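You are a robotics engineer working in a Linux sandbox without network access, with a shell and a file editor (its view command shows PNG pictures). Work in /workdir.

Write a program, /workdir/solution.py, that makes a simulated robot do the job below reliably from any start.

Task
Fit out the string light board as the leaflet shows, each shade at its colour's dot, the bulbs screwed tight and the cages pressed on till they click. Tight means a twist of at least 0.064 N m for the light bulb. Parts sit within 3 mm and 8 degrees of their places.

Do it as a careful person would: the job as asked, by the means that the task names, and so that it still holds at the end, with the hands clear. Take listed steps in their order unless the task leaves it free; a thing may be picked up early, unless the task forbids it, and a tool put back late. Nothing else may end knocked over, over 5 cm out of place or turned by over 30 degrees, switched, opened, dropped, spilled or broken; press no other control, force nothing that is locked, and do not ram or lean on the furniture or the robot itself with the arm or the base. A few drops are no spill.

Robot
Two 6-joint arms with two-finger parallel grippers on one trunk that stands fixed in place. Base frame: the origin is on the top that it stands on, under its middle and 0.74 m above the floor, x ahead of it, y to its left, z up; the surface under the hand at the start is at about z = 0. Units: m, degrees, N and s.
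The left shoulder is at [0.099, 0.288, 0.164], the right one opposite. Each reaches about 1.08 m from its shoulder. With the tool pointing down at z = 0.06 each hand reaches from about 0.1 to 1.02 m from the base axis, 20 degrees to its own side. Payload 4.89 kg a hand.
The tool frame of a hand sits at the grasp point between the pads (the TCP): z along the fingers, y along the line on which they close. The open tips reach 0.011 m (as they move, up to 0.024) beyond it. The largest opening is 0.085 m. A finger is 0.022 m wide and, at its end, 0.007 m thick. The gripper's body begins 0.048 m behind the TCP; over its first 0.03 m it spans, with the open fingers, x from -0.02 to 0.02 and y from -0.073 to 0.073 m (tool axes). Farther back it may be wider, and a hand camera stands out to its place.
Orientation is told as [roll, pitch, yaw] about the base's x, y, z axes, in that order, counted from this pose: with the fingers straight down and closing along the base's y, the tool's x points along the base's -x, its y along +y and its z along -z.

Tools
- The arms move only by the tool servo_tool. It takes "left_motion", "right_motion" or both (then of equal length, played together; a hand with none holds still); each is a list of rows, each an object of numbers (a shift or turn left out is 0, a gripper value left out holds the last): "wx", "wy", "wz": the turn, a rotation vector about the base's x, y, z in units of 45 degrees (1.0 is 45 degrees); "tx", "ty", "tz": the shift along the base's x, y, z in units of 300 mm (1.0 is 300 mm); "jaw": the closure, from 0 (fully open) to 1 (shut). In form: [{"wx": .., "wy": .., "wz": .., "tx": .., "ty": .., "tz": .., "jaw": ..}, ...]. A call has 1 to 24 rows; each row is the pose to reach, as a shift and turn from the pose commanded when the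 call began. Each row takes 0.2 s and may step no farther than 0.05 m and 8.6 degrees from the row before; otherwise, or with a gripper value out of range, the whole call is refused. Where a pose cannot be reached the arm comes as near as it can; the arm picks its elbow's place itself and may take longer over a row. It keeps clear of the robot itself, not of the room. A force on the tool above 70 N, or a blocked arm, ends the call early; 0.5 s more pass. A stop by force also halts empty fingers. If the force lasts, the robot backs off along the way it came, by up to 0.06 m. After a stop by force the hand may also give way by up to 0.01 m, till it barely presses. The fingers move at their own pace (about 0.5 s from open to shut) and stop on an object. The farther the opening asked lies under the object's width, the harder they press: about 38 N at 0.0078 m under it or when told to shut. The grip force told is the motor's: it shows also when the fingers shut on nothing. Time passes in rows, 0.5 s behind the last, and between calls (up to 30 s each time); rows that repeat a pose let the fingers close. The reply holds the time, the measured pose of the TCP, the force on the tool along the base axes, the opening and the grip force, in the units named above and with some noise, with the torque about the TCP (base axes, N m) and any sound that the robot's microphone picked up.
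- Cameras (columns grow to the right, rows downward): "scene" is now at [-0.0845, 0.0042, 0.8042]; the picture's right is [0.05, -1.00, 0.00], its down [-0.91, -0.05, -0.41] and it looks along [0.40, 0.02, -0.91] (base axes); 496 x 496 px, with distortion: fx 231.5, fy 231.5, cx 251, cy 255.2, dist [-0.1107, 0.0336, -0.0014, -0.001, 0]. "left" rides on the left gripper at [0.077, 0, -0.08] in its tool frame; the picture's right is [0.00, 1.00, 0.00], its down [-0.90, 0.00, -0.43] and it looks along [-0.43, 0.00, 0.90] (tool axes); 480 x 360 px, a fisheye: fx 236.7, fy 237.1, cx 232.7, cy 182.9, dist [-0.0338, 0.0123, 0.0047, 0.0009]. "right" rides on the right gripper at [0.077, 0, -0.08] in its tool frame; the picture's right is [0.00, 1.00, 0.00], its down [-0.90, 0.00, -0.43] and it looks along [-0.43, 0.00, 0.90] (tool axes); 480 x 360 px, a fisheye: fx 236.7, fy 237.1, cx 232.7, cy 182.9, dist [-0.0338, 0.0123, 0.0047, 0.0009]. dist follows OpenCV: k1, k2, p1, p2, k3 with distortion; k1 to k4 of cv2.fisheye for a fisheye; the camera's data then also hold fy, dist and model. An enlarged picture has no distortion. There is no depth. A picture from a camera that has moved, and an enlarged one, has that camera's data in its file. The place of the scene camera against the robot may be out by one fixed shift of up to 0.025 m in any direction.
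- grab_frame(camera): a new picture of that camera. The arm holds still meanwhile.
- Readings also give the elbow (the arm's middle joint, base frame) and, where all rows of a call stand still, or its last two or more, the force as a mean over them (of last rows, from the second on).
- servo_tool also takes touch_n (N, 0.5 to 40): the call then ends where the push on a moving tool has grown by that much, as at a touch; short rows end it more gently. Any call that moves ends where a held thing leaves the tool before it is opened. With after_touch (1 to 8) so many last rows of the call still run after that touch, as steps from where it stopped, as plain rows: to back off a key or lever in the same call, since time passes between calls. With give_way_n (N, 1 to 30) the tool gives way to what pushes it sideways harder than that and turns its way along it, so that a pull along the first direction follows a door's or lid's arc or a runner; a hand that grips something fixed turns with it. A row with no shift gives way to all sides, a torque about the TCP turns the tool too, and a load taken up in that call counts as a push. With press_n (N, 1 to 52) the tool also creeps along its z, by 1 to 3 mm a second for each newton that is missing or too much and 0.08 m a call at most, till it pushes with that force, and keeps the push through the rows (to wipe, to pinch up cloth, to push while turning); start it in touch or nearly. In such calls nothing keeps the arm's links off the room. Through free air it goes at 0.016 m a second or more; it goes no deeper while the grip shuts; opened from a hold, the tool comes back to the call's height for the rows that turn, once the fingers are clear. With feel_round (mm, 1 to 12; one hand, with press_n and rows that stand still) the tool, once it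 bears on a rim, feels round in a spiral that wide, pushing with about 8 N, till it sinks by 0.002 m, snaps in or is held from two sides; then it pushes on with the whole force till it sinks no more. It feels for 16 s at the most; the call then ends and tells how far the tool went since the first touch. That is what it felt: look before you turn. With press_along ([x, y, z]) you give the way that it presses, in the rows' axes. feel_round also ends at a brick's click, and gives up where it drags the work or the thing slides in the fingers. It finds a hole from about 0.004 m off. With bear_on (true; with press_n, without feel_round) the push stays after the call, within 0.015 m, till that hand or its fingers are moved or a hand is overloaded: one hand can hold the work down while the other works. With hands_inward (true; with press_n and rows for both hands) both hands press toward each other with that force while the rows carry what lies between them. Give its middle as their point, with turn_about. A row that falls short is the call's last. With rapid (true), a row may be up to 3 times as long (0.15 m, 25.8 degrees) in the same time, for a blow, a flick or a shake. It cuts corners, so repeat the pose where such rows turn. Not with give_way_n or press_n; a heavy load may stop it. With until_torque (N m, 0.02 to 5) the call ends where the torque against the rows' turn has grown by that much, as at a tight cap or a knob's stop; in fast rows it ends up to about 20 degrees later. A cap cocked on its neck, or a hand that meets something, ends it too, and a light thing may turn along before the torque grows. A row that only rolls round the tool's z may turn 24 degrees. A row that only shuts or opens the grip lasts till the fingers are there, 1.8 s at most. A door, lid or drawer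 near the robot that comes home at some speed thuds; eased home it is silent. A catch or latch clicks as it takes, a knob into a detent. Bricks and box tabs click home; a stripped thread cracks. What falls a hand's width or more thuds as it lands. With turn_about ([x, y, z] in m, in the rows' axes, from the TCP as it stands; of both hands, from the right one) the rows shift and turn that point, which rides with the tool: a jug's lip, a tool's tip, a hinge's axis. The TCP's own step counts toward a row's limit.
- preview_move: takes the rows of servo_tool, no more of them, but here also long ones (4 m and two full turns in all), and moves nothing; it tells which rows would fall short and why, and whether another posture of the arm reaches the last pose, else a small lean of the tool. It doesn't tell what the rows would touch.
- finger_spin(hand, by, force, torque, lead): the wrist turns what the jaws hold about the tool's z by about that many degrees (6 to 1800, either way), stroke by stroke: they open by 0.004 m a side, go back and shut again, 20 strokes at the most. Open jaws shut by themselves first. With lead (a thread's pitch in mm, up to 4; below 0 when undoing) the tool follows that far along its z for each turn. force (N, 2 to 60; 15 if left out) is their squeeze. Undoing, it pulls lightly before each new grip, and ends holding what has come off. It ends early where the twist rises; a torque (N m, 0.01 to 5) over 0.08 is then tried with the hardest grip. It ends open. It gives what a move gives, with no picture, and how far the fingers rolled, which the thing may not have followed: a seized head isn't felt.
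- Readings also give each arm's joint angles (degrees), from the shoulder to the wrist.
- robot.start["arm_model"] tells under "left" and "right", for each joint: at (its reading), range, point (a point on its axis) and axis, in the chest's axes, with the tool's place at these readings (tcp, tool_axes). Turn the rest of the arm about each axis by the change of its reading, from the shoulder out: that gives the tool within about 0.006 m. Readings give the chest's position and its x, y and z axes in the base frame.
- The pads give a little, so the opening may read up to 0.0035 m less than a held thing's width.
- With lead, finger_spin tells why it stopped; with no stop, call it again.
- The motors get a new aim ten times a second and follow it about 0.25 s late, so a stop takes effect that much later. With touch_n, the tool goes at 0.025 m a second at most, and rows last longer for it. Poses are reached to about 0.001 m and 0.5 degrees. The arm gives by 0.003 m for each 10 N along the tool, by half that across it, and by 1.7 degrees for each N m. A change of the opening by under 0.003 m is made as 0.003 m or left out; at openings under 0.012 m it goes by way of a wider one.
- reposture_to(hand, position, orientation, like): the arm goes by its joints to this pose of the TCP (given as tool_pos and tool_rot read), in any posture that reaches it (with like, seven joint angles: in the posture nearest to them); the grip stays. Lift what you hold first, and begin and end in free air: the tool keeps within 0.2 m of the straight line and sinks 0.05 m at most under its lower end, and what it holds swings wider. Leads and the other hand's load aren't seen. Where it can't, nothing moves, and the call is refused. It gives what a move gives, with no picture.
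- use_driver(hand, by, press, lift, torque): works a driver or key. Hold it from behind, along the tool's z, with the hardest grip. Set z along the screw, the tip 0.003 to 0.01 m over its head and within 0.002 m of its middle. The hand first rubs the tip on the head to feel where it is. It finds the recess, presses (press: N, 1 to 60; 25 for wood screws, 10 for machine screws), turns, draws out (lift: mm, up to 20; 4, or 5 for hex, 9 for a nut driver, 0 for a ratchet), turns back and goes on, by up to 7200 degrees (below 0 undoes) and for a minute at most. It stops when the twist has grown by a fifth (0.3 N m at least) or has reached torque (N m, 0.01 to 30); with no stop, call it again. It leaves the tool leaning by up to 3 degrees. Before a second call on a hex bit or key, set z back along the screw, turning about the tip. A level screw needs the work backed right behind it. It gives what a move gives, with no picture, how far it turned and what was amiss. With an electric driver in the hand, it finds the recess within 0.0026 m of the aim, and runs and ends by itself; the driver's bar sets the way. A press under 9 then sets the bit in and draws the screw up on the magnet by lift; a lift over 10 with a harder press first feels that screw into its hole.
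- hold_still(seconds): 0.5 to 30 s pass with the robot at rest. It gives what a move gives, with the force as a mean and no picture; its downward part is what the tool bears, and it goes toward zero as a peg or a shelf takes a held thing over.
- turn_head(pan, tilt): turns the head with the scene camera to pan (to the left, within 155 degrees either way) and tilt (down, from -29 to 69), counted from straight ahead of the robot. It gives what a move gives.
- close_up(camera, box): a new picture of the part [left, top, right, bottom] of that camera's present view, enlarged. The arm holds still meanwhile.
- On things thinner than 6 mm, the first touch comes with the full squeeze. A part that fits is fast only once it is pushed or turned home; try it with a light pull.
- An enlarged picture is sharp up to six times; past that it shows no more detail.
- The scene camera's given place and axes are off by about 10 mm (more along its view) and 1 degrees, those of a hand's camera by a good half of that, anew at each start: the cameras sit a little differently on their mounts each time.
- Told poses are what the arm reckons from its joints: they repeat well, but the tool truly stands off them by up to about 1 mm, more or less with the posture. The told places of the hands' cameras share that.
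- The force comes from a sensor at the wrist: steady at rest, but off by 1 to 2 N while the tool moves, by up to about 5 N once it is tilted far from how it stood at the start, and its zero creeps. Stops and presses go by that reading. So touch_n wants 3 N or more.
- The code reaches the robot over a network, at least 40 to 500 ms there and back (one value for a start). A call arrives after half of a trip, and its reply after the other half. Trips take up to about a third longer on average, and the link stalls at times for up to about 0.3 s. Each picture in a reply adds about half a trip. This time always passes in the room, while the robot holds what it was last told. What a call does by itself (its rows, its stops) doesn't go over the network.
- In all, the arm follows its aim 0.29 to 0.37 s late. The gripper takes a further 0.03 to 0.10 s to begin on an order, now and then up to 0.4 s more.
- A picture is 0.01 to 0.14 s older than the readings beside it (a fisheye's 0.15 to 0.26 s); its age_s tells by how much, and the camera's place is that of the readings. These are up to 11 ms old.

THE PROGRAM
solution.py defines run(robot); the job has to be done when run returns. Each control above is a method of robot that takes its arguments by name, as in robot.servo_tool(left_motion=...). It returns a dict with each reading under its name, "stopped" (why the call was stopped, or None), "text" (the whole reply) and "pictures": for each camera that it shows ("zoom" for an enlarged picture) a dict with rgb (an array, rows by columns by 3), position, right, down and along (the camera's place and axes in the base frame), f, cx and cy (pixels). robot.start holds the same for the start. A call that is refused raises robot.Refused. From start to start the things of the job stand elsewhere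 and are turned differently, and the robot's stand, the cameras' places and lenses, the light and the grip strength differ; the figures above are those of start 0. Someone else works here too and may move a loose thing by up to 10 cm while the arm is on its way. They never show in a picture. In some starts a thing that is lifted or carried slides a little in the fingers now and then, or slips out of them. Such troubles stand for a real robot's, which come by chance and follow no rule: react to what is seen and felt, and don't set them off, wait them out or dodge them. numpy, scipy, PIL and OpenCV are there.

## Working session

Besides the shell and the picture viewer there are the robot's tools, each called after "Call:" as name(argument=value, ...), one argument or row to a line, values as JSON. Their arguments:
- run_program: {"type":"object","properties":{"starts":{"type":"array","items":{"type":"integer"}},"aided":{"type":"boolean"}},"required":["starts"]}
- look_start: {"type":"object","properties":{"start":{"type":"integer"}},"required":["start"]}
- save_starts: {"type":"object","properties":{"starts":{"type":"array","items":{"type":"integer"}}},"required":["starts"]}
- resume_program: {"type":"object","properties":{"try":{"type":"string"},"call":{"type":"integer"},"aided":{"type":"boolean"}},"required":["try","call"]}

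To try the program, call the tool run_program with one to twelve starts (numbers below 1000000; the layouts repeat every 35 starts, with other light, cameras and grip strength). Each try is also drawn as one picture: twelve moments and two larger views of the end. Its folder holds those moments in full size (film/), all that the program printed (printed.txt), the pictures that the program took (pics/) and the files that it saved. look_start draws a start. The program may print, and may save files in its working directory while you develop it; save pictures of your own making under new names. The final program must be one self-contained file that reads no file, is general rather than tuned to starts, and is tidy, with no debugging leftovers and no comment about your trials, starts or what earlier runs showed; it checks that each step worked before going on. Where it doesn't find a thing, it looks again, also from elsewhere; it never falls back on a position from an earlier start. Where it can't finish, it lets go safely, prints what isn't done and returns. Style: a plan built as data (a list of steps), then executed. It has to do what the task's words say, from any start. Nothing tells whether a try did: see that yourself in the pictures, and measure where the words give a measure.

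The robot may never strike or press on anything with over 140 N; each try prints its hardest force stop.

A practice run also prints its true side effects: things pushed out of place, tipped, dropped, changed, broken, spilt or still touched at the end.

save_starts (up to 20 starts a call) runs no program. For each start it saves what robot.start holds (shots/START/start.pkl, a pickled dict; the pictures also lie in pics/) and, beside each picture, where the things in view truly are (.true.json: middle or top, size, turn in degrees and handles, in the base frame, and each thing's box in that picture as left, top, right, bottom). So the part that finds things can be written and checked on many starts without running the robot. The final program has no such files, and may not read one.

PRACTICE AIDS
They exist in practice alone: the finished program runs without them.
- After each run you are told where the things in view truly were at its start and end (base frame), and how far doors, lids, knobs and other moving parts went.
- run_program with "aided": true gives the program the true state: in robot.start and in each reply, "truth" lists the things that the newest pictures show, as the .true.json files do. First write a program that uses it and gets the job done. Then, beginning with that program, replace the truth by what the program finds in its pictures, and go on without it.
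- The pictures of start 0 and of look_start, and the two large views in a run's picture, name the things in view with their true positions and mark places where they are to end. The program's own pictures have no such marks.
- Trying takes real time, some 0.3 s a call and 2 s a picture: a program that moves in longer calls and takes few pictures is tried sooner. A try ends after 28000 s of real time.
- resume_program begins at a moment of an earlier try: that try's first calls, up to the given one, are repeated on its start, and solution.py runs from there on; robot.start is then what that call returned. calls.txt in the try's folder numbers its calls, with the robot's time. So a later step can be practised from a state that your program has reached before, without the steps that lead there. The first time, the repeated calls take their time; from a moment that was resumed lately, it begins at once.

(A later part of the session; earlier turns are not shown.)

```bash
cd /workdir && cat src/g_job.py
```

```text
# ---------------------------------------------------------------- the work

# Where the left hand looks from; the right one does the same, mirrored.
SURVEY = [hand_pose(*view) for view in (
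    ((0.32, 0.60, 0.32), 0, 25), ((0.42, 0.42, 0.34), 0, 15), ((0.52, 0.26, 0.36), 0, 15),
    ((0.42, 0.12, 0.34), 0, 15), ((0.28, 0.12, 0.28), 0, 25), ((0.33, 0.33, 0.28), 0, 30))]
FURTHER_SURVEY = [hand_pose(*view) for view in (
    ((0.48, 0.50, 0.32), 0, 0), ((0.38, 0.22, 0.24), -60, 20), ((0.36, 0.0, 0.24), -60, 20),
    ((0.20, 0.0, 0.24), -90, 20), ((0.20, -0.2, 0.28), -90, 0), ((0.24, 0.68, 0.28), 90, 20))]
CALIBRATION = [hand_pose((0, 0, 0.25)), shift(0, 0, 0.14) @ turn(x=25) @ hand_pose((0, 0, 0)),
               hand_pose((-0.04, 0, 0.14), 0, -25)] + [hand_pose((-0.07, 0.04, 0.15), yaw) for yaw in (60, 0, -60, -120, -170)]

THREAD_LEAD = 0.003
FIRST_TURN = 150      # degrees by which a bulb is started in its thread
STROKE = 320          # degrees that the wrist turns with one grip
BINDING_TURN = 110    # degrees before its end from where a bulb is turned gently
TIGHT_TWIST = 0.10    # N m, well over the 0.064 asked for
ATTEMPTS = 8

Step = namedtuple("Step", "action shape socket")


class Job:
    """The steps of the work. Each raises Setback if it didn't work, and can then be run again."""

    def __init__(self, robot):
        self.rig, self.bench = Rig(robot), Bench()
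        self.hand = self.rig.hands[0]    # the hand at work
        self.calibrated = set()
        self.begun = set()               # the steps for which a part has been brought to the board

    def move(self, hand, goal, opening=None):
        self.rig.travel(hand, goal, self.bench.solids(), opening)

    def make_way(self, hand, goal=None):
        """Has the other hand parked, and so that this one can get to the goal."""
        other, solids = self.rig.other(hand), self.bench.solids()
        for park in sorted(map(other.arm.sided, PARKS), key=lambda park: not near(park, other.aim, 0.01, 5)):
            if self.rig.route(other, park, solids) is not None and (
                    goal is None or self.rig.route(hand, goal, solids, other_pose=park) is not None):
                return self.move(other, park)
        raise Setback(f"the {other.name} arm can't make way")

    # ------------------------------------------------ looking

    def look_from(self, hand, poses):
        """Whole views from those of the poses that the hand can get to."""
        self.make_way(hand)
        self.hand, views = hand, []
        for pose in poses:
            if self.rig.route(hand, pose, self.bench.solids(), gripper_balls(FULL_OPENING)) is not None:
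                self.move(hand, pose, FULL_OPENING)
                views.append(self.rig.picture(hand))
        return views

    def look_round(self, poses):
        hands = (self.hand, self.rig.other(self.hand))
        return [view for hand in hands for view in self.look_from(hand, map(hand.arm.sided, poses))]

    def survey(self):
        """Finds everything on the table afresh; looks from other places too if something is missing."""
        bench = self.bench
        views = self.look_round(SURVEY)
        try:
            bench.find_fixtures(views)
        except Setback:
            bench.find_fixtures(self.look_round(FURTHER_SURVEY))
        for hand in (self.hand, self.rig.other(self.hand)):
            if hand not in self.calibrated:
                self.calibrate(hand)
        bench.find_loose(views, anyhow=False)
        if bench.not_there[1:] or any(map(bench.missing, STOCK)):
            bench.find_loose(views + self.look_round(FURTHER_SURVEY), anyhow=True)

    def calibrate(self, hand):
        board = self.bench.board
        views = self.look_from(hand, [board @ hand.arm.sided(pose) for pose in CALIBRATION])
        agreed = 0
        if len(views) > 5:
            board, _ = calibrate(views, [match([view], BOARD_BLOTS[1:], [board], 0.016, (0.06, 0.18), 0.0015)[0][1]
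                                         for view in views])
            board, agreed = calibrate(views, [board] * len(views))
        if agreed < 0.55:
            hand.camera.correction = np.eye(4)
            raise Setback(f"the {hand.name} camera's views of the dots don't agree")
        self.bench.board = board
        self.calibrated.add(hand)

    def sight_part(self, hand, part):
        """A close look at a loose part and its neighbours."""
        reach = (part.shape.size + 0.02) * np.concatenate([np.eye(3), -np.eye(3)])
        view = self.rig.picture(hand, part.pose[:3, 3] + reach)
        pose = locate(view, part.shape, part.pose)
        if pose is None:
            self.bench.not_there.append(part)
            self.bench.stale = True
            raise Setback(f"the {part.shape.kind} is not where it was seen")
        part.pose = pose
        for other in self.bench.loose:
            if other is not part and near(other.pose, pose, 0.1, np.inf):
                seen, support = fit([view], other.shape.outline, other.pose, (0.005, 0.005, 0.001, 1, 1, 8))
                other.pose = seen if support > 1.3 * other.shape.plain else other.pose

    def sight_socket(self, hand, socket, points):
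        """A close-up of the points and the dots round a socket, from which the board's pose is renewed."""
        bench, middle = self.bench, np.clip(socket, 1, 3)
        dots = carry(bench.board, box_corners((DOT_X - 0.012,), SOCKET_Y[[middle - 1, middle + 1]] + (0.012, -0.012), (DOT_Z,)))
        view = self.rig.picture(hand, np.concatenate([dots, points]))
        board, support = fit_board([view], bench.board)
        if support < 0.45:
            self.move(hand, bench.board @ hand_pose((0, 0, 0.26)))
            whole = self.rig.picture(hand)
            bench.find_board([whole])
            bench.board = fit_board([whole], bench.board)[0]
            raise Setback("the board is not where it was seen")
        bench.board = board
        return view

    def sight_load(self, hand, view):
        """Renews where the held part is in the fingers: it may have slid down, or else swung between them."""
        shape = LOOK_IN_FINGERS.get(hand.load, hand.load)
        taken, axes, middle = hand.pose @ hand.grasp, hand.pose[:3, :3], shift(*hand.grasp[:3, 3])
        support = 0
        if fit_to_place(hand):
            guesses = [shift(z=-slid) @ taken for slid in np.arange(0, 0.45 * shape.half_length + 0.002, 0.003)]
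            pose, support = best_fit([view], shape, guesses, (0.0002, 0.0003, 0.002, 0.3, 0.3, 0.3), taken[:3, :3])
        if support < shape.plain and not shape.flat:
            guesses = [hand.pose @ shift(z=slid) @ middle @ turn(y=swung) @ inverse(middle) @ hand.grasp
                       for swung in (0, 12, -12, 24, -24) for slid in (0, 0.005)]
            pose, support = best_fit([view], shape, guesses, (0.002, 0.0005, 0.002, 1, 8, 1), axes)
        if support < shape.plain:
            self.put_down(hand)
            raise Setback("the part is not in the fingers as it was taken")
        hand.grasp = inverse(hand.pose) @ pose

    def inspect(self, step, height):
        """A close-up of the place over the step's socket where its part is to be."""
        hand, bench, shape = self.hand, self.bench, step.shape
        above = bench.seat(step.socket, SEAT_HEIGHT[shape.kind] + shape.half_length) @ hand_pose((0, 0, 0.05))
        self.make_way(hand, above)
        self.move(hand, above)
        return self.sight_socket(hand, step.socket, carry(bench.seat(step.socket, height), shape.balls[:, :3] * 1.5))

    def sits(self, step, height):
        """Looks whether the step's part is on its socket at this height; gives its pose too, if it is there at all."""
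        shape, view = step.shape, self.inspect(step, height)
        seat = self.bench.seat(step.socket, height)
        guesses = [seat @ shift(z=high) @ turn(*tilt) for high in (0, 0.008, 0.016)
                   for tilt in ((0, 0), (0, 30), (0, -30), (25, 0), (-25, 0))]
        pose, support = best_fit([view], shape, guesses, (0.0015, 0.0015, 0.006, 8, 8, 8))
        if support > 0.8 * shape.plain:
            return near(frame(pose[:3, 3], UP if shape.flat else pose[:3, 2], seat[:3, 0]), seat, 0.0033, 9), pose
        around = carry(seat, circle(0.8 * shape.radius, 0.008))[None]
        return False, pose if shape.flat and likeness(shape.colour, view.colours(around)).mean() > 0.25 else None

    def take_stock(self, step):
        """Notes whether the step's part is fitted, lies loose on its socket or isn't there; rights a cocked ring."""
        bench, height = self.bench, SEAT_HEIGHT[step.shape.kind]
        seated, pose = self.sits(step, height)
        if step.shape is RING and not seated and pose is not None:
            self.seat_ring(step, (90, 45, -45, 0))
            seated, pose = self.sits(step, height)
        bench.loose = [part for part in bench.loose if bench.socket_under(part) != step.socket]
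        if seated:
            bench.fitted[step.shape, step.socket] = height
        elif pose is not None and step.shape is RING:
            raise Setback("the ring hangs on the neck")
        elif pose is not None:
            bench.loose.append(Part(step.shape, pose))
        else:
            bench.stale |= bench.missing(step.shape) > 0
        return seated

    # ------------------------------------------------ handling

    def close_on(self, hand, shape, hold, tool):
        """Goes in to a grasp and closes the fingers; lets go again if they don't find the part's width."""
        rig, opening = self.rig, hand.opening
        rig.slide(hand, tool @ shift(z=-min(HOVER, np.linalg.norm(hand.aim[:3, 3] - tool[:3, 3]))))
        if rig.slide(hand, tool, 0.045, touch_n=6):
            if not near(hand.pose, tool, 0.004, 5):
                tips = carry(hand.pose, box_corners((0,), (opening / 2 + 0.004, -opening / 2 - 0.004), (tip_reach(opening),)))
                self.bench.clutter += [Solid(shift(*tip), (0, 0, 0.001), 0.002) for tip in tips]
                raise Setback("the fingers met something on the way in")
            rig.slide(hand, hand.aim @ shift(z=tip_reach(opening) - tip_reach(hold.closed) - 0.0015))
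        rig.grip(hand, hold.closed)
        found = hand.squeeze < 12 if shape is RING else -0.005 < hand.width - hold.width < 0.003
        if not (hand.holds() and found):
            rig.grip(hand, opening)
            raise Setback(f"the fingers didn't find the {shape.kind}")

    def fetch(self, step):
        """Takes a loose part for the step and lifts it: the one that lies on its socket, if any does."""
        rig, bench, shape = self.rig, self.bench, step.shape
        if bench.stale or not bench.loose_parts(shape):
            self.survey()
        parts = bench.loose_parts(shape)
        if not parts:
            raise Setback(f"no {shape.kind} is to be seen")
        pick = choose_pick(rig, bench, [part for part in parts if bench.socket_under(part) == step.socket] or parts, rig.hands)
        hand = self.hand = pick.hand
        for _ in range(4):
            self.move(rig.other(hand), pick.park)
            self.move(hand, pick.tool @ shift(z=-HOVER), pick.opening)
            self.sight_part(hand, pick.part)
            pick = choose_pick(rig, bench, [pick.part], [hand])
            if near(hand.aim, pick.tool @ shift(z=-HOVER), 0.012, 16) and near(rig.other(hand).aim, pick.park, 0.01, 5):
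                break
        else:
            raise Setback(f"the {shape.kind} seems to lie differently at each look")
        if pick.gap < -0.007:
            raise Setback(f"no room for the fingers round the {shape.kind}")
        rig.follow(hand, [hand.aim], pick.opening)
        self.close_on(hand, shape, pick.hold, pick.tool)
        hand.load, hand.grasp = shape, centred(inverse(hand.pose) @ pick.part.pose)
        rig.slide(hand, hand.aim @ shift(z=-0.045), 0.015)
        bench.loose.remove(pick.part)
        if shape is RING and pick.part.pose[2, 3] > RING.half_length + 0.001:
            self.put_down(hand)
            raise Setback("the ring has to be taken from where it lies flat")

    def hand_over(self):
        """Passes the part to the other hand, which takes it from the top."""
        rig, giver, taker = self.rig, self.hand, self.rig.other(self.hand)
        shape, hold = giver.load, HOLDS[giver.load.kind][0]
        self.make_way(giver)
        offer, take = choose_offer(rig, self.bench, giver, hold.width + 0.018)
        self.move(giver, offer)
        rig.travel(taker, take @ shift(z=-HOVER), self.bench.solids() + [shape.solid(offer @ giver.grasp)], hold.width + 0.018)
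        self.sight_load(giver, rig.picture(taker, carry(giver.pose @ giver.grasp, shape.balls[:, :3] * 2)))
        part = giver.pose @ giver.grasp
        self.close_on(taker, shape, hold, frame(part[:3, 3], part[:3, 2], -take[:3, 0]) @ inverse(hold.grasp))
        taker.load, taker.grasp, self.hand = shape, centred(inverse(taker.pose) @ part), taker
        self.let_go(giver, 0.06)

    def let_go(self, hand, back=0.03):
        hand.load = None
        self.rig.grip(hand, min(hand.width + 0.014, FULL_OPENING))
        self.rig.slide(hand, hand.aim @ shift(z=-back), 0.02)

    def put_down(self, hand):
        """Stands what the hand may hold on the freest spot before the board, as upright as the hand can."""
        rig, bench = self.rig, self.bench
        if not hand.holds():
            bench.stale = True
            return self.let_go(hand)
        spots = grid((0.21, 0), (0.06, 0.16), 0.02, 0.02).reshape(-1, 3)
        spot = spots[distances(spots, bench.things() + HEAD_POST).argmax()]
        axis = hand.grasp[:3, 2] * -np.sign(hand.grasp[2, 2])
        tilt = np.degrees(np.arctan2(axis[0], -axis[2]))
        tool = hand_pose((*spot[:2], 0), 0, tilt if -36 < tilt < 46 else 0)
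        balls = moved_balls(tool, hand.balls())
        tool[2, 3] = 0.001 - (balls[:, 2] - balls[:, 3]).min()
        self.make_way(hand, raised(tool, tool[2, 3] + 0.04))
        self.move(hand, raised(tool, tool[2, 3] + 0.04))
        rig.slide(hand, tool, 0.045, touch_n=4)
        bench.loose.append(Part(hand.load, hand.pose @ hand.grasp))
        self.let_go(hand)

    def over_socket(self, step, height):
        """The pose of the hand that holds its part upright over the socket at this height."""
        grasp = self.hand.grasp
        return self.bench.seat(step.socket, height) @ inverse(frame(grasp[:3, 3], grasp[:3, 2], (-1, 0, 0)))

    # ------------------------------------------------ the steps

    def put_on(self, step):
        """Puts a part on its socket; a bulb is also started in its thread."""
        rig, shape = self.rig, step.shape
        if self.hand.load is None:
            if step in self.begun and self.take_stock(step):
                return
            self.fetch(step)
        self.begun.add(step)
        self.line_up(step)
        hand, rig.heard = self.hand, ""
        if shape is not RING:    # squashed by the fingers, a ring fits over the neck only as they open
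            self.lower(hand, step)
        hand.load = None
        if shape is BULB:
            self.start_thread(hand, step)
        self.let_go(hand, 0.014 if shape is RING else 0.03)
        if shape is RING:
            self.seat_ring(step, (0, 90, 45, -45))
        if not self.take_stock(step):
            raise Setback(f"the {shape.kind} doesn't sit on its socket")

    def line_up(self, step):
        """Brings the held part upright over its socket, just clear of it, by what the camera shows of both."""
        shape = step.shape
        entry = ENTRY_HEIGHT[shape.kind] + shape.half_length
        for _ in range(4):
            if not fit_to_place(self.hand):
                self.hand_over()
            hand, above = self.hand, self.over_socket(step, entry + 0.008)
            self.make_way(hand, above)
            self.move(hand, above)
            points = carry(hand.pose @ hand.grasp, shape.balls[:, :3] * 1.6)
            self.sight_load(hand, self.sight_socket(hand, step.socket, points))
            if fit_to_place(hand) and near(hand.pose, self.over_socket(step, entry + 0.008), 0.005, 4):
                return self.rig.home_in(hand, self.over_socket(step, entry + 0.001))
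        raise Setback(f"the {shape.kind} doesn't stay put in the fingers")

    def lower(self, hand, step):
        """Lowers the part till it bears on its seat, feeling round for the way in if it catches."""
        def too_high():
            return (hand.pose @ hand.grasp)[2, 3] > height + 0.003

        height = SEAT_HEIGHT[step.shape.kind]
        if not self.rig.slide(hand, self.over_socket(step, height - 0.007), 0.045, touch_n=4):
            raise Setback(f"the {step.shape.kind} met no seat")
        if too_high():
            self.rig.feel_round(hand)
        if too_high():
            raise Setback(f"the {step.shape.kind} caught on the way down")

    def seat_ring(self, step, yaws):
        """Levels a ring that hangs cocked on the neck by spreading the finger tips on it, then follows it down."""
        rig, hand = self.rig, self.hand
        for yaw in yaws:
            def tips_at(height):
                return self.bench.seat(step.socket, height + tip_reach(0.02)) @ hand_pose((0, 0, 0), yaw * hand.arm.side)

            rig.slide(hand, tips_at(0.075), opening=max(hand.opening, 0.04))
            rig.grip(hand, 0.012)
            if rig.slide(hand, tips_at(0.065), 0.001, touch_n=3):
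                rig.follow(hand, [hand.aim] * 10, np.arange(0.015, 0.028, 0.003).repeat(2), press_n=4)
                hand.aim = hand.pose
            rig.follow(hand, [hand.aim], 0.027)
            stuck = rig.slide(hand, tips_at(0.054), 0.0014, touch_n=10) and hand.pose[2, 3] > tips_at(0.0555)[2, 3]
            rig.slide(hand, tips_at(0.076), opening=0.05)
            if not stuck:
                return

    def start_thread(self, hand, step):
        """Turns the bulb a first bit about the socket's own axis."""
        axis = self.bench.seat(step.socket, 0)
        angles = np.arange(7.5, min(hand.arm.clockwise_room(hand.aim), FIRST_TURN), 7.5)
        screws = [axis @ turn(z=-angle) @ shift(z=-THREAD_LEAD * angle / 360) @ inverse(axis) for angle in angles]
        self.rig.follow(hand, [screw @ hand.aim for screw in screws], until_torque=0.08)

    def tighten(self, step):
        """Screws a started bulb in, stroke by stroke, till the twist shows it tight."""
        rig, hand, bench, hold, key = self.rig, self.hand, self.bench, HOLDS["bulb"][0], (BULB, step.socket)
        bench.fitted[key] = min(bench.fitted[key], SEAT_HEIGHT["bulb"] - THREAD_LEAD * FIRST_TURN / 360)

        def wound_back():
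            tool = bench.seat(step.socket, max(bench.fitted[key], TIGHT_HEIGHT)) @ inverse(hold.grasp)
            return tool @ turn(z=hand.arm.clockwise_room(tool) - STROKE)

        self.inspect(step, bench.fitted[key])
        self.move(hand, wound_back() @ shift(z=-0.05), hold.width + 0.012)
        slack = rig.mean_twist(hand)
        for _ in range(6):
            self.close_on(hand, BULB, hold, wound_back())
            if self.stroke(hand, key, slack):
                break
            rig.grip(hand, hold.width + 0.012)
            rig.roll(hand, hand.arm.clockwise_room(hand.aim) - STROKE)
        else:
            raise Setback("the bulb turns without getting tight")
        self.let_go(hand)
        if not self.sits(step, TIGHT_HEIGHT)[0]:
            raise Setback("the bulb is tight, but not down in its socket")
        bench.fitted[key] = TIGHT_HEIGHT

    def stroke(self, hand, key, slack):
        """Turns the held bulb till it is tight or the wrist is at its end, gently where it may bind."""
        rig, fitted, binds = self.rig, self.bench.fitted, False
        while (room := hand.arm.clockwise_room(hand.aim)) > 6:
            free = (fitted[key] - TIGHT_HEIGHT) / THREAD_LEAD * 360 - BINDING_TURN
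            if binds:
                rig.roll(hand, 4)
                if hand.twist - slack > TIGHT_TWIST - 0.01 and rig.mean_twist(hand) - slack > TIGHT_TWIST:
                    return True
                binds = hand.twist - slack > 0.025
            else:
                degrees, pace = (min(free, room), 23) if free > 20 else (room, 6)
                binds = rig.roll(hand, degrees, pace, THREAD_LEAD, until_torque=0.06)
            fitted[key] -= THREAD_LEAD * (room - hand.arm.clockwise_room(hand.aim)) / 360
        return False

    def press(self, step):
        """Presses a cage home with the tips of the shut fingers."""
        rig, hand = self.rig, self.hand
        top = self.bench.seat(step.socket, SEAT_HEIGHT["cage"] + CAGE.half_length) @ hand_pose((0, 0, tip_reach(0)))
        for force in (20, 30):
            self.move(hand, top @ shift(z=-0.018), 0.002)
            rig.slide(hand, top @ shift(z=-0.003))
            rig.slide(hand, top @ shift(z=0.016), 0.002, touch_n=force)
            rig.slide(hand, top @ shift(z=-0.018), rest=1)
            if "snap" in rig.heard or "click" in rig.heard:
                return
        raise Setback("the cage didn't click")

    # ------------------------------------------------ running a plan

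    def rise(self):
        for hand in self.rig.hands:
            self.rig.slide(hand, raised(hand.aim, 0.36), 0.045)

    def recover(self, afresh):
        """After a setback: frees the hands that hold nothing and draws them back; afresh also puts a load down."""
        for hand in (self.rig.other(self.hand), self.hand):
            if hand.load is not None and not hand.holds():
                self.bench.stale |= self.bench.missing(hand.load) > 0
                hand.load = None
            if hand.load is None and hand.holds():
                self.rig.grip(hand, min(hand.width + 0.014, FULL_OPENING))
            if hand.aim[2, 3] < 0.24:
                self.rig.slide(hand, hand.aim @ shift(z=-0.05), rest=2)
        if afresh and self.hand.load is not None:
            self.put_down(self.hand)

    def attempt(self, action, *arguments):
        """Runs an action, and again after each setback; tells whether it worked in the end."""
        for count in range(ATTEMPTS):
            try:
                if count:
                    self.recover(afresh=count % 2 == 0)
                action(self, *arguments)
                return True
            except Setback as setback:
                print(f"{action.__name__}: {setback}")
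        return False

    def stand_clear(self):
        if self.hand.load is not None:
            self.put_down(self.hand)
        for hand in (self.hand, self.rig.other(self.hand)):
            self.make_way(hand)


PLAN = (
    [Step(Job.put_on, RING, socket) for socket in range(5)]
    + [Step(Job.put_on, SHADES[colour], socket) for socket, colour in enumerate(COLOURS)]
    + [Step(action, BULB, socket) for socket in range(5) for action in (Job.put_on, Job.tighten)]
    + [Step(action, CAGE, socket) for socket in range(5) for action in (Job.put_on, Job.press)]
)


def run(robot):
    job = Job(robot)
    ready = job.attempt(Job.rise) and job.attempt(Job.survey)
    undone = []
    for step in PLAN:
        if not ready or any(step.socket == earlier.socket for earlier in undone):
            undone.append(step)
        elif not job.attempt(step.action, step):
            undone.append(step)
            job.attempt(Job.stand_clear)
    job.attempt(Job.stand_clear)
    for step in undone:
        print(f"Not done: {step.action.__name__} the {step.shape.kind} at the {COLOURS[step.socket]} dot")
    if not undone:
        print("The board is fitted out.")
```

```bash
cd /workdir && cat dev/harness.py dev/exp_run.py dev/x_press.py dev/cases.py dev/lib.py; cat build.sh exp.sh tools/brief.sh; cat /tmp/ed.py; ls runs
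```

```text
# ================= development harness (not part of the program) =================
import pickle as _pk, io as _io, base64 as _b64, time as _tm, os as _os, traceback as _tb
RESUME = None
_LOG = open("log.txt", "w")
_S = dict(n=0, t=0.0, truth=[], pics=0, meta=[], depth=0, job=None, last=None)
_NAMES = {RING: "ring", LOOK_IN_FINGERS[RING]: "heldring", LOOK_IN_FINGERS[BULB]: "heldbulb", BULB: "bulb", CAGE: "cage", **{v: k for k, v in SHADES.items()}}
_os.makedirs("ov", exist_ok=True)
def _f(a, k=1000, d=1): return "(" + ",".join(f"{x*k:.{d}f}" for x in np.ravel(a)) + ")"
def log(*a): print(f"{_S['n']:4d} {_S['t']:6.1f} " + "  " * _S["depth"], *a, file=_LOG, flush=True)
MAX_SETBACKS, MAX_T = 8, 2200
class _Abort(Exception): pass
class _Spy:
    def __init__(s, robot): s.r, s.start, s.Refused = robot, robot.start, robot.Refused
    def __getattr__(s, name):
        f = getattr(s.r, name)
        def g(**kw):
            try: rep = f(**kw)
            except s.Refused as e:
                log("REFUSED", name, e); raise
            _S["n"] += 1; _S["t"] = rep.get("t", _S["t"])
            if rep.get("pictures"):
                _S["pics"] += 1; _S["truth"] = rep.get("truth") or []
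            for h in ("left", "right"):
                rows = kw.get(h + "_motion")
                if rows or (name in ("finger_spin",) and kw.get("hand") == h):
                    o = {k: v for k, v in kw.items() if "motion" not in k}
                    log(f". {h[0].upper()} {len(rows or [])}r", _f(rep[h + "_tool_pos"]), _f(rep[h + "_tool_rot"], 1, 0), f"w{rep[h+'_grip_width']*1e3:.1f} g{rep[h+'_gripper_force']:.1f}",
                        "F" + _f(rep[h + "_wrist_force"], 1), f"Tz{rep[h+'_wrist_torque'][2]:.3f}", o or "", (rep["stopped"] or "")[:70], rep.get("heard") or "")
            if kw.get("feel_round"): log("FEEL", rep["text"][-330:].replace("\n", " | "))
            if name == "hold_still": log(". still", *[f"{h[0]}:Tz{rep[h+'_wrist_torque'][2]:.3f} Fz{rep[h+'_wrist_force'][2]:.1f}" for h in ("left", "right")], rep.get("heard") or "")
            return rep
        return g
def _truth_near(kind, p):
    key = {"ring": "ring", "shade": "shade", "bulb": "bulb", "cage": "cage", "board": "board"}[kind]
    c = [t for t in _S["truth"] if key in t["name"] and "centre" in t]
    if not c: return ""
    t = min(c, key=lambda t: np.linalg.norm(np.array(t["centre"]) - p))
    return f"err{_f(p - np.array(t['centre']))} tilt{t.get('tilt', 0)} yaw{t.get('yaw', 0)}"
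def _overlay(view, pts, tag):
    im = view.picture["rgb"].copy()
    for P, col in pts:
        P = P[view.sees(P)]
        if len(P):
            u, v = project(view.picture, carry(inverse(view.pose), P))
            for a, b in zip(u, v): cv2.circle(im, (int(a * 16), int(b * 16)), 13, col, -1, cv2.LINE_AA, 4)
    cv2.putText(im, f"{_S['n']} {tag}", (4, 18), 0, 0.55, (255, 255, 255), 2); cv2.putText(im, f"{_S['n']} {tag}", (4, 18), 0, 0.55, (0, 0, 0), 1)
    cv2.imwrite(f"ov/{_S['n']:04d}_{tag.split()[0]}.jpg", im[..., ::-1], [1, 85])
def _outl(view, shape, pose): return carry(pose, shape.outline(carry(inverse(pose), view.origin))[0])
def _wrap(cls, name, show=lambda *a, **k: "", after=None):
    if not hasattr(cls, name): return
    f = getattr(cls, name)
    def g(self, *a, **k):
        log(name, show(self, *a, **k)); _S["depth"] += 1; t0 = _tm.process_time()
        try: r = f(self, *a, **k)
        except Setback as e:
            if not getattr(e, "seen", 0):
                log("SETBACK", e); e.seen = 1; _S["setbacks"] = _S.get("setbacks", 0) + 1
                if _S["setbacks"] > MAX_SETBACKS or _S["t"] > MAX_T: raise _Abort()
            raise
        finally: _S["depth"] -= 1
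        if after: after(self, r, *a, **k)
        return r
    g.__name__ = name; setattr(cls, name, g)
_pic = Rig.picture
def _picture(self, hand, points=None):
    v = _pic(self, hand, points); _S["last"] = v
    _S["meta"].append(dict(n=_S["n"], k=_S["pics"], hand=hand.name, tool=v.tool, blockers=v.blockers.astype(np.float32), correction=hand.camera.correction, width=hand.width,
                           truth=_S["truth"], picture={k: x for k, x in v.picture.items() if k != "rgb"}))
    return v
Rig.picture = _picture
_bf = best_fit
def best_fit(views, shape, guesses, *a, **k):
    r = _bf(views, shape, guesses, *a, **k)
    log(f"fit {shape.kind} sup{r[1]:.2f} at{_f(r[0][:3,3])} tilt{angle_between(r[0][:3,2], UP):.1f} moved{_f(r[0][:3,3]-guesses[0][:3,3])}", _truth_near(shape.kind, r[0][:3, 3]))
    _S["meta"][-1].setdefault("fits", []).append((_NAMES[shape], guesses[0], r))
    _overlay(views[0], [(_outl(views[0], shape, r[0]), (0, 255, 255))], f"{shape.kind} {r[1]:.2f}")
    return r
_fb = fit_board
def fit_board(views, pose, *a, **k):
    r = _fb(views, pose, *a, **k)
    if _S["job"] and len(_S["job"].calibrated) == 2:
        log(f"fit board sup{r[1]:.2f} moved{_f(r[0][:2,3]-pose[:2,3])} {turn_between(pose, r[0])[2]:.2f}deg")
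        _S["meta"][-1]["board"] = (pose, r)
    return r
_cal = calibrate
def calibrate(views, boards):
    r = _cal(views, boards); c = views[0].camera.correction
    log(f"cal n{len(views)} agreed{r[1]:.2f} board{_f(r[0][:2,3])} corr{_f(c[:3,3])}{_f(turn_between(np.eye(4), c), 1, 2)}"); return r
_cp = choose_pick
def choose_pick(*a, **k):
    t0 = _tm.process_time(); p = _cp(*a, **k)
    log(f"pick {p.hand.name} part{_f(p.part.pose[:3,3], d=0)} tilt{angle_between(p.tool[:3,2], -UP):.0f} gap{p.gap*1e3:.1f} open{p.opening*1e3:.0f} cost{p.hold.cost} cpu{_tm.process_time()-t0:.1f}"); return p
def _after_survey(self, r, *a, **k):
    b = self.bench
    log("missing", [b.missing(x) for x in STOCK], "clutter", len(b.clutter))
    for p in b.loose: log("  loose", _NAMES[p.shape], _f(p.pose[:3, 3], d=0), f"tilt{angle_between(p.pose[:3,2], UP):.0f}")
def _after_load(self, r, hand, *a, **k): log("grasp", _f(hand.grasp[:3, 3]), _f(hand.grasp[:3, 2], 1, 3))
_st = lambda self, step, *a, **k: f"{_NAMES[step.shape]} {step.socket}"
_wrap(Job, "survey", after=_after_survey); _wrap(Job, "sight_load", after=_after_load)
for _n in ("calibrate", "fetch", "hand_over", "put_down", "recover", "close_on", "let_go", "stand_clear", "sight_part", "start_thread", "review", "settle", "seat_ring", "lower", "line_up", "stroke", "inspect"): _wrap(Job, _n)
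_wrap(Rig, "home_in", lambda self, hand, goal: _f(goal[:3, 3]))
_wrap(Job, "sits", _st, lambda self, r, *a, **k: log("->", r[0]))
for _n in {s.action.__name__ for s in PLAN}: _wrap(Job, _n, _st)
PLAN = [s._replace(action=getattr(Job, s.action.__name__)) for s in PLAN]
class _P(_pk.Pickler):
    def persistent_id(s, o):
        if isinstance(o, Shape): return ("shape", _NAMES[o])
        if isinstance(o, _Spy): return ("robot",)
        if isinstance(o, type) and o in (Job, Rig, Hand, Arm, Camera, Bench, Part, Solid, Step): return ("cls", o.__name__)
        if callable(o) and getattr(Job, getattr(o, "__name__", ""), None) is o: return ("act", o.__name__)
        if isinstance(o, np.ndarray) and o.dtype == np.uint8 and o.ndim == 3: return ("img", o.shape)
class _U(_pk.Unpickler):
    def persistent_load(s, i):
        return ({v: k for k, v in _NAMES.items()}[i[1]] if i[0] == "shape" else _S["spy"] if i[0] == "robot" else globals()[i[1]] if i[0] == "cls"
                else getattr(Job, i[1]) if i[0] == "act" else np.zeros(i[1], np.uint8))
_att = Job.attempt
_STATES = {}
def _attempt(self, action, *a):
    _S["job"] = self
    if a and a[0] in PLAN:
        k = PLAN.index(a[0])
        if RESUME and k < RESUME[0] or k >= STOP_AT or a[0].socket not in ONLY: return True
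        if k not in _STATES:
            b = _io.BytesIO(); _P(b).dump(self); _STATES[k] = (_S["n"], b.getvalue())
        log(f"=== step {k}")
    elif RESUME and action.__name__ in ("rise", "survey"): return True
    return _att(self, action, *a)
Job.attempt = _attempt
STOP_AT, ONLY = 99, range(5)
_run = run
def run(robot):
    spy = _S["spy"] = _Spy(robot); t0 = _tm.process_time()
    if RESUME:
        _S["n"] = RESUME[1]; job = _U(_io.BytesIO(_b64.b64decode(RESUME[2]))).load()
        def init(self, robot): self.__dict__.update(job.__dict__)
        Job.__init__ = init
    try: _run(spy)
    except _Abort: print("ABORTED")
    except Exception:
        log(_tb.format_exc()); raise
    finally:
        _pk.dump(dict(meta=_S["meta"], states=_STATES), open("meta.pkl", "wb"))
        print(f"calls {_S['n']} t {_S['t']:.0f} pics {_S['pics']} cpu {_tm.process_time()-t0:.0f}")
def run(robot):
    spy = _S["spy"] = _Spy(robot)
    spy.grab_frame(camera="left"); B = [t for t in _S["truth"] if "board" in t["name"]]
    job = min((_U(_io.BytesIO(_b64.b64decode(s))).load() for s in EXP_STATES), key=lambda j: np.linalg.norm(j.bench.board[:2, 3] - (0, 0.014) - B[0]["centre"][:2]) if B else 0)
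    _S["job"] = job; job.rig.call("hold_still", seconds=0.5)
    for h in job.rig.hands: h.aim, h.opening = h.pose, min(h.width, 0.085)
    job.hand = min(job.rig.hands, key=lambda h: h.pose[2, 3])
    try: experiment(job, job.rig, job.bench, job.hand)
    except Exception: log(_tb.format_exc()); raise
    finally: _pk.dump(dict(meta=_S["meta"], states={}), open("meta.pkl", "wb"))
def experiment(job, rig, bench, hand):
    socket = min(range(5), key=lambda k: np.linalg.norm(bench.seat(k, 0)[:2, 3] - hand.pose[:2, 3]))
    step = PLAN[socket]; hand.load = None
    W = 0.012
    for k in range(3):
        ok, pose = job.sits(step, 0.049)
        print("sits", ok, [(t["centre"], t.get("tilt")) for t in _S["truth"] if "ring" in t["name"] and t["centre"][2] > 0.02 and abs(t["centre"][1] - hand.pose[1, 3]) < 0.03])
        if ok: break
        rig.grip(hand, W)
        seat = bench.seat(socket, 0)
        def at(z, r=0.0, a=0.0): return shift(*(r * heading(a))) @ seat @ hand_pose((0, 0, z + tip_reach(W)))
        rig.slide(hand, at(0.074))
        N = 24
        poses = [at(0.072 - 0.008 * min(k / 36, 1), 0.005 * min((k + 1) / 3, 1), 30 * k) for k in range(48)]
        for i in range(0, 48, 6):
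            try: rig.follow(hand, poses[i:i + 6])
            except Setback as e: print(e)
        rig.slide(hand, at(0.078))
import re
def cases(runs, ctx):
    """(run, meta, log lines after) for pictures whose first fit happens under the context name"""
    out=[]
    for run in runs:
        L=open(f'/workdir/runs/{run}/log.txt').read().split('\n'); M={m['n']:m for m in load_meta(run)}
        stack={}; seen=set()
        for l in L:
            if len(l)<14: continue
            mm=re.match(r' *(\d+) +[\d.]+ ( *)(.*)',l)
            if not mm: continue
            n,d,t=int(mm[1]),len(mm[2])//2,mm[3]
            if t.startswith('fit ') and not t.startswith('fit board'):
                path=[stack.get(k,'') for k in range(d)]
                if path and path[-1].split()[0]==ctx and n not in seen and n in M:
                    seen.add(n); M[n]['run']=run; M[n]['path']=path; out.append(M[n])
            elif re.match(r'[a-z_]+ ',t+' ') : stack[d]=t
    return out
R22=[f'022_start{s}' for s in range(12)]
import os; os.environ["OMP_NUM_THREADS"]=os.environ["OPENBLAS_NUM_THREADS"]="1"
import pickle,glob,sys,os
src=''.join(open(f).read() for f in sorted(glob.glob('/workdir/src/*.py')))
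exec(compile(src,'sol','exec'))
np.set_printoptions(precision=4,suppress=True,linewidth=170)
def sheet(ims,cols,out='/tmp/m.png',scale=1):
    h=max(i.shape[0] for i in ims); w=max(i.shape[1] for i in ims); rows=-(-len(ims)//cols)
    W=np.zeros((rows*h,cols*w,3),np.uint8)
    for k,i in enumerate(ims):
        if i.dtype!=np.uint8: i=np.clip(i*255,0,255).astype(np.uint8)
        if i.ndim==2: i=np.dstack([i]*3)
        W[k//cols*h:k//cols*h+i.shape[0],k%cols*w:k%cols*w+i.shape[1]]=i
    if scale!=1: W=cv2.resize(W,None,fx=scale,fy=scale,interpolation=cv2.INTER_AREA if scale<1 else cv2.INTER_CUBIC)
    cv2.imwrite(out,W[...,::-1])
def load_survey(s,run='010'):
    class R: start=pickle.load(open(f'/workdir/shots/{s}/start.pkl','rb'))
    rig=Rig(R); D=pickle.load(open(f'/workdir/runs/{run}_start{s}/data.pkl','rb')); V=[]; T={}
    for h in rig.hands: h.aim=hand_pose((0.4,0.55*h.arm.side,0.36))
    for hn,pose,w,c,tr in D['views']:
        h=rig.hands[hn=='right']; h.pose=pose; h.width=w
        V.append(View(c,h.camera,pose,rig.blockers(h)))
        for t in tr or []: T[(t['name'],tuple(np.round(t['centre'],2)))]=t
    return rig,V,list(T.values())
def draw(view,items,scale=2):
    im=cv2.resize(view.picture['rgb'],None,fx=scale,fy=scale,interpolation=cv2.INTER_CUBIC)
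    for pts,col in items:
        u,v=project(view.picture,carry(inverse(view.pose),pts))
        for a,b in zip(u,v):
            if abs(a)<2e3 and abs(b)<2e3: cv2.circle(im,(int((a+0.5)*scale*16-8),int((b+0.5)*scale*16-8)),12,col,-1,cv2.LINE_AA,4)
    return im
def outl(view,shape,pose):
    p=carry(pose,shape.outline(carry(inverse(pose),view.origin))[0]); return p[view.sees(p)]
def load_log(run,s):
    class R: start=pickle.load(open(f'/workdir/shots/{s}/start.pkl','rb'))
    rig=Rig(R); out=[]
    for i,(t,r) in enumerate(pickle.load(open(f'/workdir/runs/{run}_start{s}/log.pkl','rb'))):
        if 'left_tool_pos' in r:
            rig.read(r)
            for h in rig.hands: h.aim=h.pose
        for k,c in (r.get('pictures') or {}).items():
            if k=='scene': continue
            h=min(rig.hands,key=lambda h:np.linalg.norm((h.pose@h.camera.mount)[:3,3]-c['position']))
            v=View(c,h.camera,h.pose,rig.blockers(h)); v.hand=h; v.index=i; v.truth=r.get('truth'); v.kind=k; v.width=h.width; out.append(v)
    return rig,out
def calibrated(rig,s):
    _,V=load_log('006',s); boards={}
    for h in rig.hands:
        W=[v for v in V if v.hand.name==h.name and v.kind!='zoom'][-12:]
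        sc,B=find_flat([W[8],W[11]],BOARD_BLOTS,(0.16,0.27))
        P,ag=calibrate(W,[match([v],BOARD_BLOTS[1:],[B],0.016,(0.06,0.18),0.0015)[0][1] for v in W]); P,ag=calibrate(W,[P]*len(W))
        h.camera.correction=W[0].camera.correction; boards[h.name]=P
    return boards
def tpose(t):
    return frame(t['centre'],UP)
NAMES={RING:'ring',LOOK_IN_FINGERS[RING]:'heldring',LOOK_IN_FINGERS[BULB]:'heldbulb',BULB:'bulb',CAGE:'cage',**{v:k for k,v in SHADES.items()}}; BYNAME={v:k for k,v in NAMES.items()}
def load_meta(run):
    M=pickle.load(open(f'/workdir/runs/{run}/meta.pkl','rb'))['meta']
    files=[f for f in sorted(glob.glob(f'/workdir/runs/{run}/pics/*.png'),key=lambda f:int(os.path.basename(f).split('_')[0])) if not os.path.basename(f).startswith('000_')]
    files=files[len(files)-len(M):] if len(files)>=len(M) else None
    for m,f in zip(M,files): m['file']=f
    for h in ('left','right'):
        g=[]
        for m in [m for m in M if m['hand']==h and m['picture'].get('model')=='fisheye'][1:4]: m['greys']=g; view_of(m)
        for m in M:
            if m['hand']==h: m['greys']=g or [(155,155,155)]
    return M
def view_of(m):
    cam=Camera.__new__(Camera); cam.correction=m['correction']; cam.greys=m['greys']
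    return View(dict(m['picture'],rgb=cv2.imread(m['file'])[...,::-1].copy()),cam,m['tool'],m['blockers'].astype(float))
def truth_near(m,kind,p):
    c=[t for t in m['truth'] if kind in t['name']]
    return min(c,key=lambda t:np.linalg.norm(np.array(t['centre'])-p)) if c else None
#!/bin/bash
# build.sh [final] | [stop N] | [resume RUN STEP [STOP]]
cd /workdir
cat src/*.py > solution.py
[ "$1" = final ] && exit 0
cat dev/harness.py >> solution.py
[ "$1" = stop ] && echo "STOP_AT = $2" >> solution.py
if [ "$1" = resume ]; then python3 - "$2" "$3" "${4:-99}" <<'P'
import sys,pickle,base64
n,b=pickle.load(open(f'/workdir/runs/{sys.argv[1]}/meta.pkl','rb'))['states'][int(sys.argv[2])]
open('/workdir/solution.py','a').write(f"RESUME = ({sys.argv[2]}, {n}, {base64.b64encode(b)!r})\nSTOP_AT = {sys.argv[3]}\n"); print('call',n)
P
fi
python3 -c "
import os; os.chdir('/tmp'); exec(compile(open('/workdir/solution.py').read(),'s','exec'))"
#!/bin/bash
# exp.sh FILE RUN:STEP ...   embeds the job states of those runs; the one whose camera fits the start is used
cd /workdir
cat src/*.py dev/harness.py > solution.py
f=$1; shift
python3 - "$@" <<'P'
import sys,pickle,base64
S=[]
for a in sys.argv[1:]:
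    r,k=a.split(':'); S.append(base64.b64encode(pickle.load(open(f'/workdir/runs/{r}/meta.pkl','rb'))['states'][int(k)][1]))
open('/workdir/solution.py','a').write(f"EXP_STATES = {S!r}\n")
P
cat dev/exp_run.py $f >> solution.py
python3 -c "
import os; os.chdir('/tmp'); exec(compile(open('/workdir/solution.py').read(),'s','exec'))"
#!/bin/bash
# brief.sh RUN [FROM_STEP] [LINES]
awk -v k="=== step ${2:-0}\$" '$0 ~ k {f=1} f' /workdir/runs/$1/log.txt | grep -E "===|fit (ring|shade|bulb|cage)|SETBACK|seat_ring|FEEL|->|put_down|hand_over|survey|REFUSED" | sed -E 's/^ *([0-9]+) +[0-9.]+ +/\1 /; s/ yaw[-0-9.]+//; s/moved/mv/' | cut -c1-120 | head -${3:-60}
import re
def sub(p,a,b,n=1):
    s=open('/workdir/'+p).read(); assert s.count(a)>=1,(p,a); assert n==0 or s.count(a)==n,(p,a,s.count(a)); open('/workdir/'+p,'w').write(s.replace(a,b))
def between(p,a,b,new):
    s=open('/workdir/'+p).read(); i=s.index(a); j=s.index(b,i); open('/workdir/'+p,'w').write(s[:i]+new+s[j:])
002_start1
003_start0
004_start0
005_start0
006_start0
006_start14
006_start2
006_start6
007_start0
008_start0
008_start2
009_start0
010_start0
010_start1
010_start10
010_start11
010_start2
010_start3
010_start4
010_start5
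010_start6
010_start7
010_start8
010_start9
011_start2
012_start2
013_start0
013_start2
014_start0
014_start2
014_start4
014_start7
014_start9
015_start0
015_start2
015_start4
015_start6
015_start7
015_start9
016_start2
016_start4
016_start7
017_start4
018_start2
019_start4
020_start2
020_start4
020_start7
021_start2
021_start4
021_start7
022_start0
022_start1
022_start10
022_start11
022_start2
022_start3
022_start4
022_start5
022_start6
022_start7
022_start8
022_start9
```

```bash
cd /workdir && cat runs/022_start*/log.txt | grep -E "^ *[0-9]+ +[0-9.]+ +\. [LR]" | sed -E 's/.*Tz[-0-9.]+ (\{[^}]*\})? ?//' | sed -E 's/[0-9.]+/N/g' | sort | uniq -c | sort -rn | head -20; cat runs/022_start*/log.txt | grep SETBACK | sed -E 's/^ *[0-9]+ +[0-9.]+ +//' | sed -E 's/[0-9.]+/N/g' | sort | uniq -c | sort -rn
```

```text
   2958  
    102 stopped in row N (left hand): the force on the tool changed by as much 
     61 stopped in row N (right hand): the force on the tool changed by as muc 
     37 stopped in row N (right hand): the held thing left the tool; the comma 
     34 stopped in row N (left hand): the held thing left the tool; the comman 
     15 stopped in row N (right hand): the torque grew by the amount asked; t 
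     11 stopped in row N (right hand): the torque grew by the amount asked; th 
     10 stopped in row N (left hand): the force on the tool changed by as muc 
      7 stopped in row N (right hand): it sank and bears again, or is held fro 
      7 stopped in row N (left hand): the force on the tool changed by as much snap
      5 stopped in row N (left hand): the torque grew by the amount asked; th 
      4 stopped in row N (right hand): the force on the tool changed by as muc snap
      1 stopped in row N (right hand): the force on the tool changed by as mu snap
      1 stopped in row N (right hand): the force on the tool changed by as mu 
     37 SETBACK stopped in row N (right hand): the held thing left the tool; the commanded pose is now the measured one
     34 SETBACK stopped in row N (left hand): the held thing left the tool; the commanded pose is now the measured one
      8 SETBACK no way to pass the part to the other hand
      6 SETBACK the right arm fell short
      6 SETBACK the left arm fell short
      5 SETBACK the bulb is not where it was seen
      4 SETBACK the ring hangs on the neck
      4 SETBACK the part is not in the fingers as it was taken
      1 SETBACK the shade is not where it was seen
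      1 SETBACK the fingers didn't find the shade
      1 SETBACK the fingers didn't find the cage
      1 SETBACK the cage is not where it was seen
```

```bash
cd /workdir && for r in runs/022_start*; do grep -n -B6 -A3 "left the" $r/log.txt | cut -c1-200 | head -12; echo ---; done | head -90
```

```text
476- 315  583.4    -> True
477- 315  583.4  === step 23
478- 315  583.4  press cage 1
479- 316  585.0    . L 3r (338.3,153.4,175.9) (0,-0,-2) w2.8 g0.1 F(-0.8,-0.3,0.3) Tz-0.010   
480- 317  586.0    . L 1r (338.0,153.4,161.4) (-0,0,-1) w2.8 g0.0 F(-0.6,0.2,0.0) Tz-0.010   
481- 318  588.3    . L 10r (338.6,153.1,156.1) (-0,0,-1) w0.0 g5.3 F(-0.5,0.7,3.4) Tz-0.010 {'touch_n': 20} stopped in row 8 (left hand): the force on the tool changed by as much snap
482: 319  589.2    . L 3r (337.3,154.0,175.5) (-0,-0,-1) w2.1 g0.1 F(-0.9,0.3,0.1) Tz-0.010  stopped in row 3 (left hand): the held thing left the tool; the comman 
483: 319  589.2    SETBACK stopped in row 3 (left hand): the held thing left the tool; the commanded pose is now the measured one
484- 319  589.2  recover 
485- 320  591.1    . L 6r (337.2,154.0,225.5) (-0,0,-1) w2.1 g0.0 F(-1.0,0.2,-0.5) Tz-0.030   
486- 320  591.1  press cage 1
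487- 321  592.7    . L 4r (337.9,154.1,176.2) (-0,0,-1) w2.1 g0.1 F(-0.8,0.2,0.8) Tz0.010   
---
482- 308  638.5    -> True
483- 308  638.5  === step 23
484- 308  638.5  press cage 1
485- 309  640.7    . R 3r (375.4,-64.0,175.9) (0,-0,1) w1.1 g0.1 F(-0.6,0.6,0.4) Tz0.010   
486- 310  641.8    . R 1r (374.5,-64.4,160.7) (0,0,1) w1.1 g0.1 F(-0.6,0.7,0.6) Tz0.020   
487- 311  644.5    . R 10r (375.1,-64.1,157.1) (0,0,1) w0.0 g21.8 F(-0.6,0.7,2.4) Tz0.020 {'touch_n': 20} stopped in row 9 (right hand): the force on the tool changed by as muc snap
488: 312  645.7    . R 3r (374.9,-65.0,175.1) (0,-0,1) w2.0 g0.1 F(-0.2,0.1,-0.2) Tz0.000  stopped in row 3 (right hand): the held thing left the tool; the comma 
489: 312  645.7    SETBACK stopped in row 3 (right hand): the held thing left the tool; the commanded pose is now the measured one
490- 312  645.7  recover 
491- 313  647.9    . R 6r (374.4,-64.6,225.4) (-0,-0,1) w2.0 g0.1 F(-0.6,0.4,-0.2) Tz-0.010   
492- 313  647.9  press cage 1
493- 314  649.7    . R 4r (375.0,-64.4,175.8) (0,-0,1) w2.0 g0.1 F(-0.6,0.6,0.8) Tz0.020   
---
442- 286  586.2    -> True
443- 286  586.2  === step 23
444- 286  586.2  press cage 1
445- 287  588.5    . R 3r (331.5,76.0,175.4) (0,0,-1) w1.9 g0.1 F(1.1,-0.8,1.3) Tz0.010   
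446- 288  589.7    . R 1r (331.6,76.1,161.9) (0,0,-1) w1.9 g0.0 F(1.6,-0.8,0.6) Tz0.000   
447- 289  592.4    . R 10r (332.1,77.0,156.8) (0,-0,-1) w0.0 g32.7 F(0.6,-1.3,2.9) Tz-0.010 {'touch_n': 20} stopped in row 9 (right hand): the force on the tool changed by as muc snap
448: 290  593.6    . R 3r (330.9,75.7,174.1) (0,-0,-2) w1.9 g0.0 F(0.6,-0.2,0.7) Tz-0.010  stopped in row 3 (right hand): the held thing left the tool; the comma 
449: 290  593.6    SETBACK stopped in row 3 (right hand): the held thing left the tool; the commanded pose is now the measured one
450- 290  593.6  recover 
451- 291  595.9    . R 6r (331.0,75.9,224.7) (0,-0,-2) w1.9 g0.0 F(1.0,-0.2,0.1) Tz-0.010   
452- 291  595.9  press cage 1
453- 292  597.7    . R 4r (331.2,76.1,175.4) (-0,0,-1) w1.9 g0.1 F(0.1,-0.6,1.0) Tz0.010   
---
471- 307  621.3    -> True
472- 307  621.3  === step 23
473- 307  621.3  press cage 1
474- 308  623.1    . L 3r (352.3,47.0,176.4) (-0,0,2) w1.2 g0.1 F(-0.6,-0.9,0.6) Tz0.010   
475- 309  624.3    . L 2r (351.2,46.9,160.6) (-0,0,2) w1.2 g0.1 F(-0.3,-0.1,0.7) Tz0.010   
476- 310  626.8    . L 10r (351.8,46.2,156.5) (0,0,2) w0.0 g22.3 F(-0.4,0.7,2.4) Tz0.000 {'touch_n': 20} stopped in row 9 (left hand): the force on the tool changed by as much snap
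477: 311  627.8    . L 3r (350.9,47.6,174.5) (-0,0,2) w2.0 g0.2 F(0.0,-0.7,-0.2) Tz-0.020  stopped in row 3 (left hand): the held thing left the tool; the comman 
478: 311  627.8    SETBACK stopped in row 3 (left hand): the held thing left the tool; the commanded pose is now the measured one
479- 311  627.8  recover 
480- 312  629.9    . L 6r (350.4,47.8,224.6) (-0,0,2) w2.0 g0.0 F(-0.1,-0.4,-0.2) Tz0.020   
481- 312  629.9  press cage 1
482- 313  631.6    . L 4r (351.8,46.4,176.2) (-0,0,2) w2.0 g0.1 F(-0.3,-0.7,0.5) Tz0.010   
---
566- 354  728.7    -> True
567- 354  728.7  === step 23
568- 354  728.7  press cage 1
569- 355  730.8    . R 3r (377.3,21.6,175.4) (-0,0,-1) w1.2 g0.1 F(-1.0,0.2,0.5) Tz-0.010   
570- 356  731.9    . R 1r (377.9,21.4,161.7) (0,0,-1) w1.2 g0.0 F(-0.6,0.2,0.5) Tz-0.010   
571- 357  734.7    . R 10r (377.6,21.5,156.6) (0,-0,-1) w0.0 g24.0 F(0.1,-0.2,2.4) Tz-0.010 {'touch_n': 20} stopped in row 10 (right hand): the force on the tool changed by as mu snap
572: 358  735.9    . R 3r (377.4,20.8,175.5) (-0,0,-1) w2.0 g0.1 F(-1.1,-0.6,0.0) Tz-0.020  stopped in row 3 (right hand): the held thing left the tool; the comma 
573: 358  735.9    SETBACK stopped in row 3 (right hand): the held thing left the tool; the commanded pose is now the measured one
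574- 358  735.9  recover 
575- 359  738.2    . R 6r (377.2,20.8,225.5) (-0,0,-1) w2.0 g0.1 F(-0.7,0.0,-0.3) Tz-0.020   
576- 359  738.2  press cage 1
577- 360  740.0    . R 4r (377.7,20.7,175.8) (0,-0,-1) w2.0 g0.0 F(-0.3,-0.1,0.2) Tz-0.010   
---
---
454- 290  549.6    -> True
455- 290  549.6  === step 23
456- 290  549.6  press cage 1
457- 291  551.3    . R 3r (362.3,66.7,175.6) (-0,0,-2) w2.7 g0.1 F(0.1,-0.4,0.1) Tz0.010   
458- 292  552.3    . R 1r (361.5,67.2,161.2) (0,0,-1) w2.7 g0.1 F(0.0,-0.1,0.4) Tz0.000   
459- 293  554.7    . R 10r (362.2,67.4,156.8) (0,0,-1) w0.0 g28.2 F(-0.1,-0.6,2.0) Tz0.000 {'touch_n': 20} stopped in row 9 (right hand): the force on the tool changed by as muc snap
460: 294  555.7    . R 3r (361.3,67.2,175.6) (-0,-0,-1) w2.1 g0.1 F(0.1,0.0,-0.1) Tz-0.020  stopped in row 3 (right hand): the held thing left the tool; the comma 
461: 294  555.7    SETBACK stopped in row 3 (right hand): the held thing left the tool; the commanded pose is now the measured one
462- 294  555.7  recover 
463- 295  557.7    . R 6r (361.1,67.1,225.2) (-0,0,-1) w2.1 g0.1 F(0.4,0.4,-0.2) Tz0.010   
464- 295  557.7  press cage 1
465- 296  559.3    . R 4r (362.0,66.8,176.7) (-0,0,-1) w2.1 g0.1 F(0.1,-0.2,0.9) Tz0.040   
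---
606- 397  733.3    -> True
607- 397  733.3  === step 23
608- 397  733.3  press cage 1
609- 398  734.9    . L 3r (382.3,-0.1,176.4) (0,0,2) w2.4 g0.3 F(0.0,-0.6,0.1) Tz0.010   
610- 399  736.1    . L 2r (382.9,0.0,160.7) (0,0,1) w2.4 g0.1 F(0.0,-0.3,-0.1) Tz0.010   
611- 400  738.5    . L 10r (383.3,-0.6,156.1) (-0,0,1) w0.0 g33.1 F(-0.4,-0.2,2.0) Tz0.010 {'touch_n': 20} stopped in row 9 (left hand): the force on the tool changed by as much snap
612: 401  739.5    . L 3r (382.3,0.4,175.1) (-0,0,2) w2.0 g0.1 F(-0.1,-0.5,-0.1) Tz-0.020  stopped in row 3 (left hand): the held thing left the tool; the comman 
613: 401  739.5    SETBACK stopped in row 3 (left hand): the held thing left the tool; the commanded pose is now the measured one
614- 401  739.5  recover 
615- 402  741.5    . L 6r (382.2,0.3,225.5) (-0,0,2) w2.0 g0.1 F(-0.3,-0.4,-0.5) Tz-0.010   
616- 402  741.5  press cage 1
```

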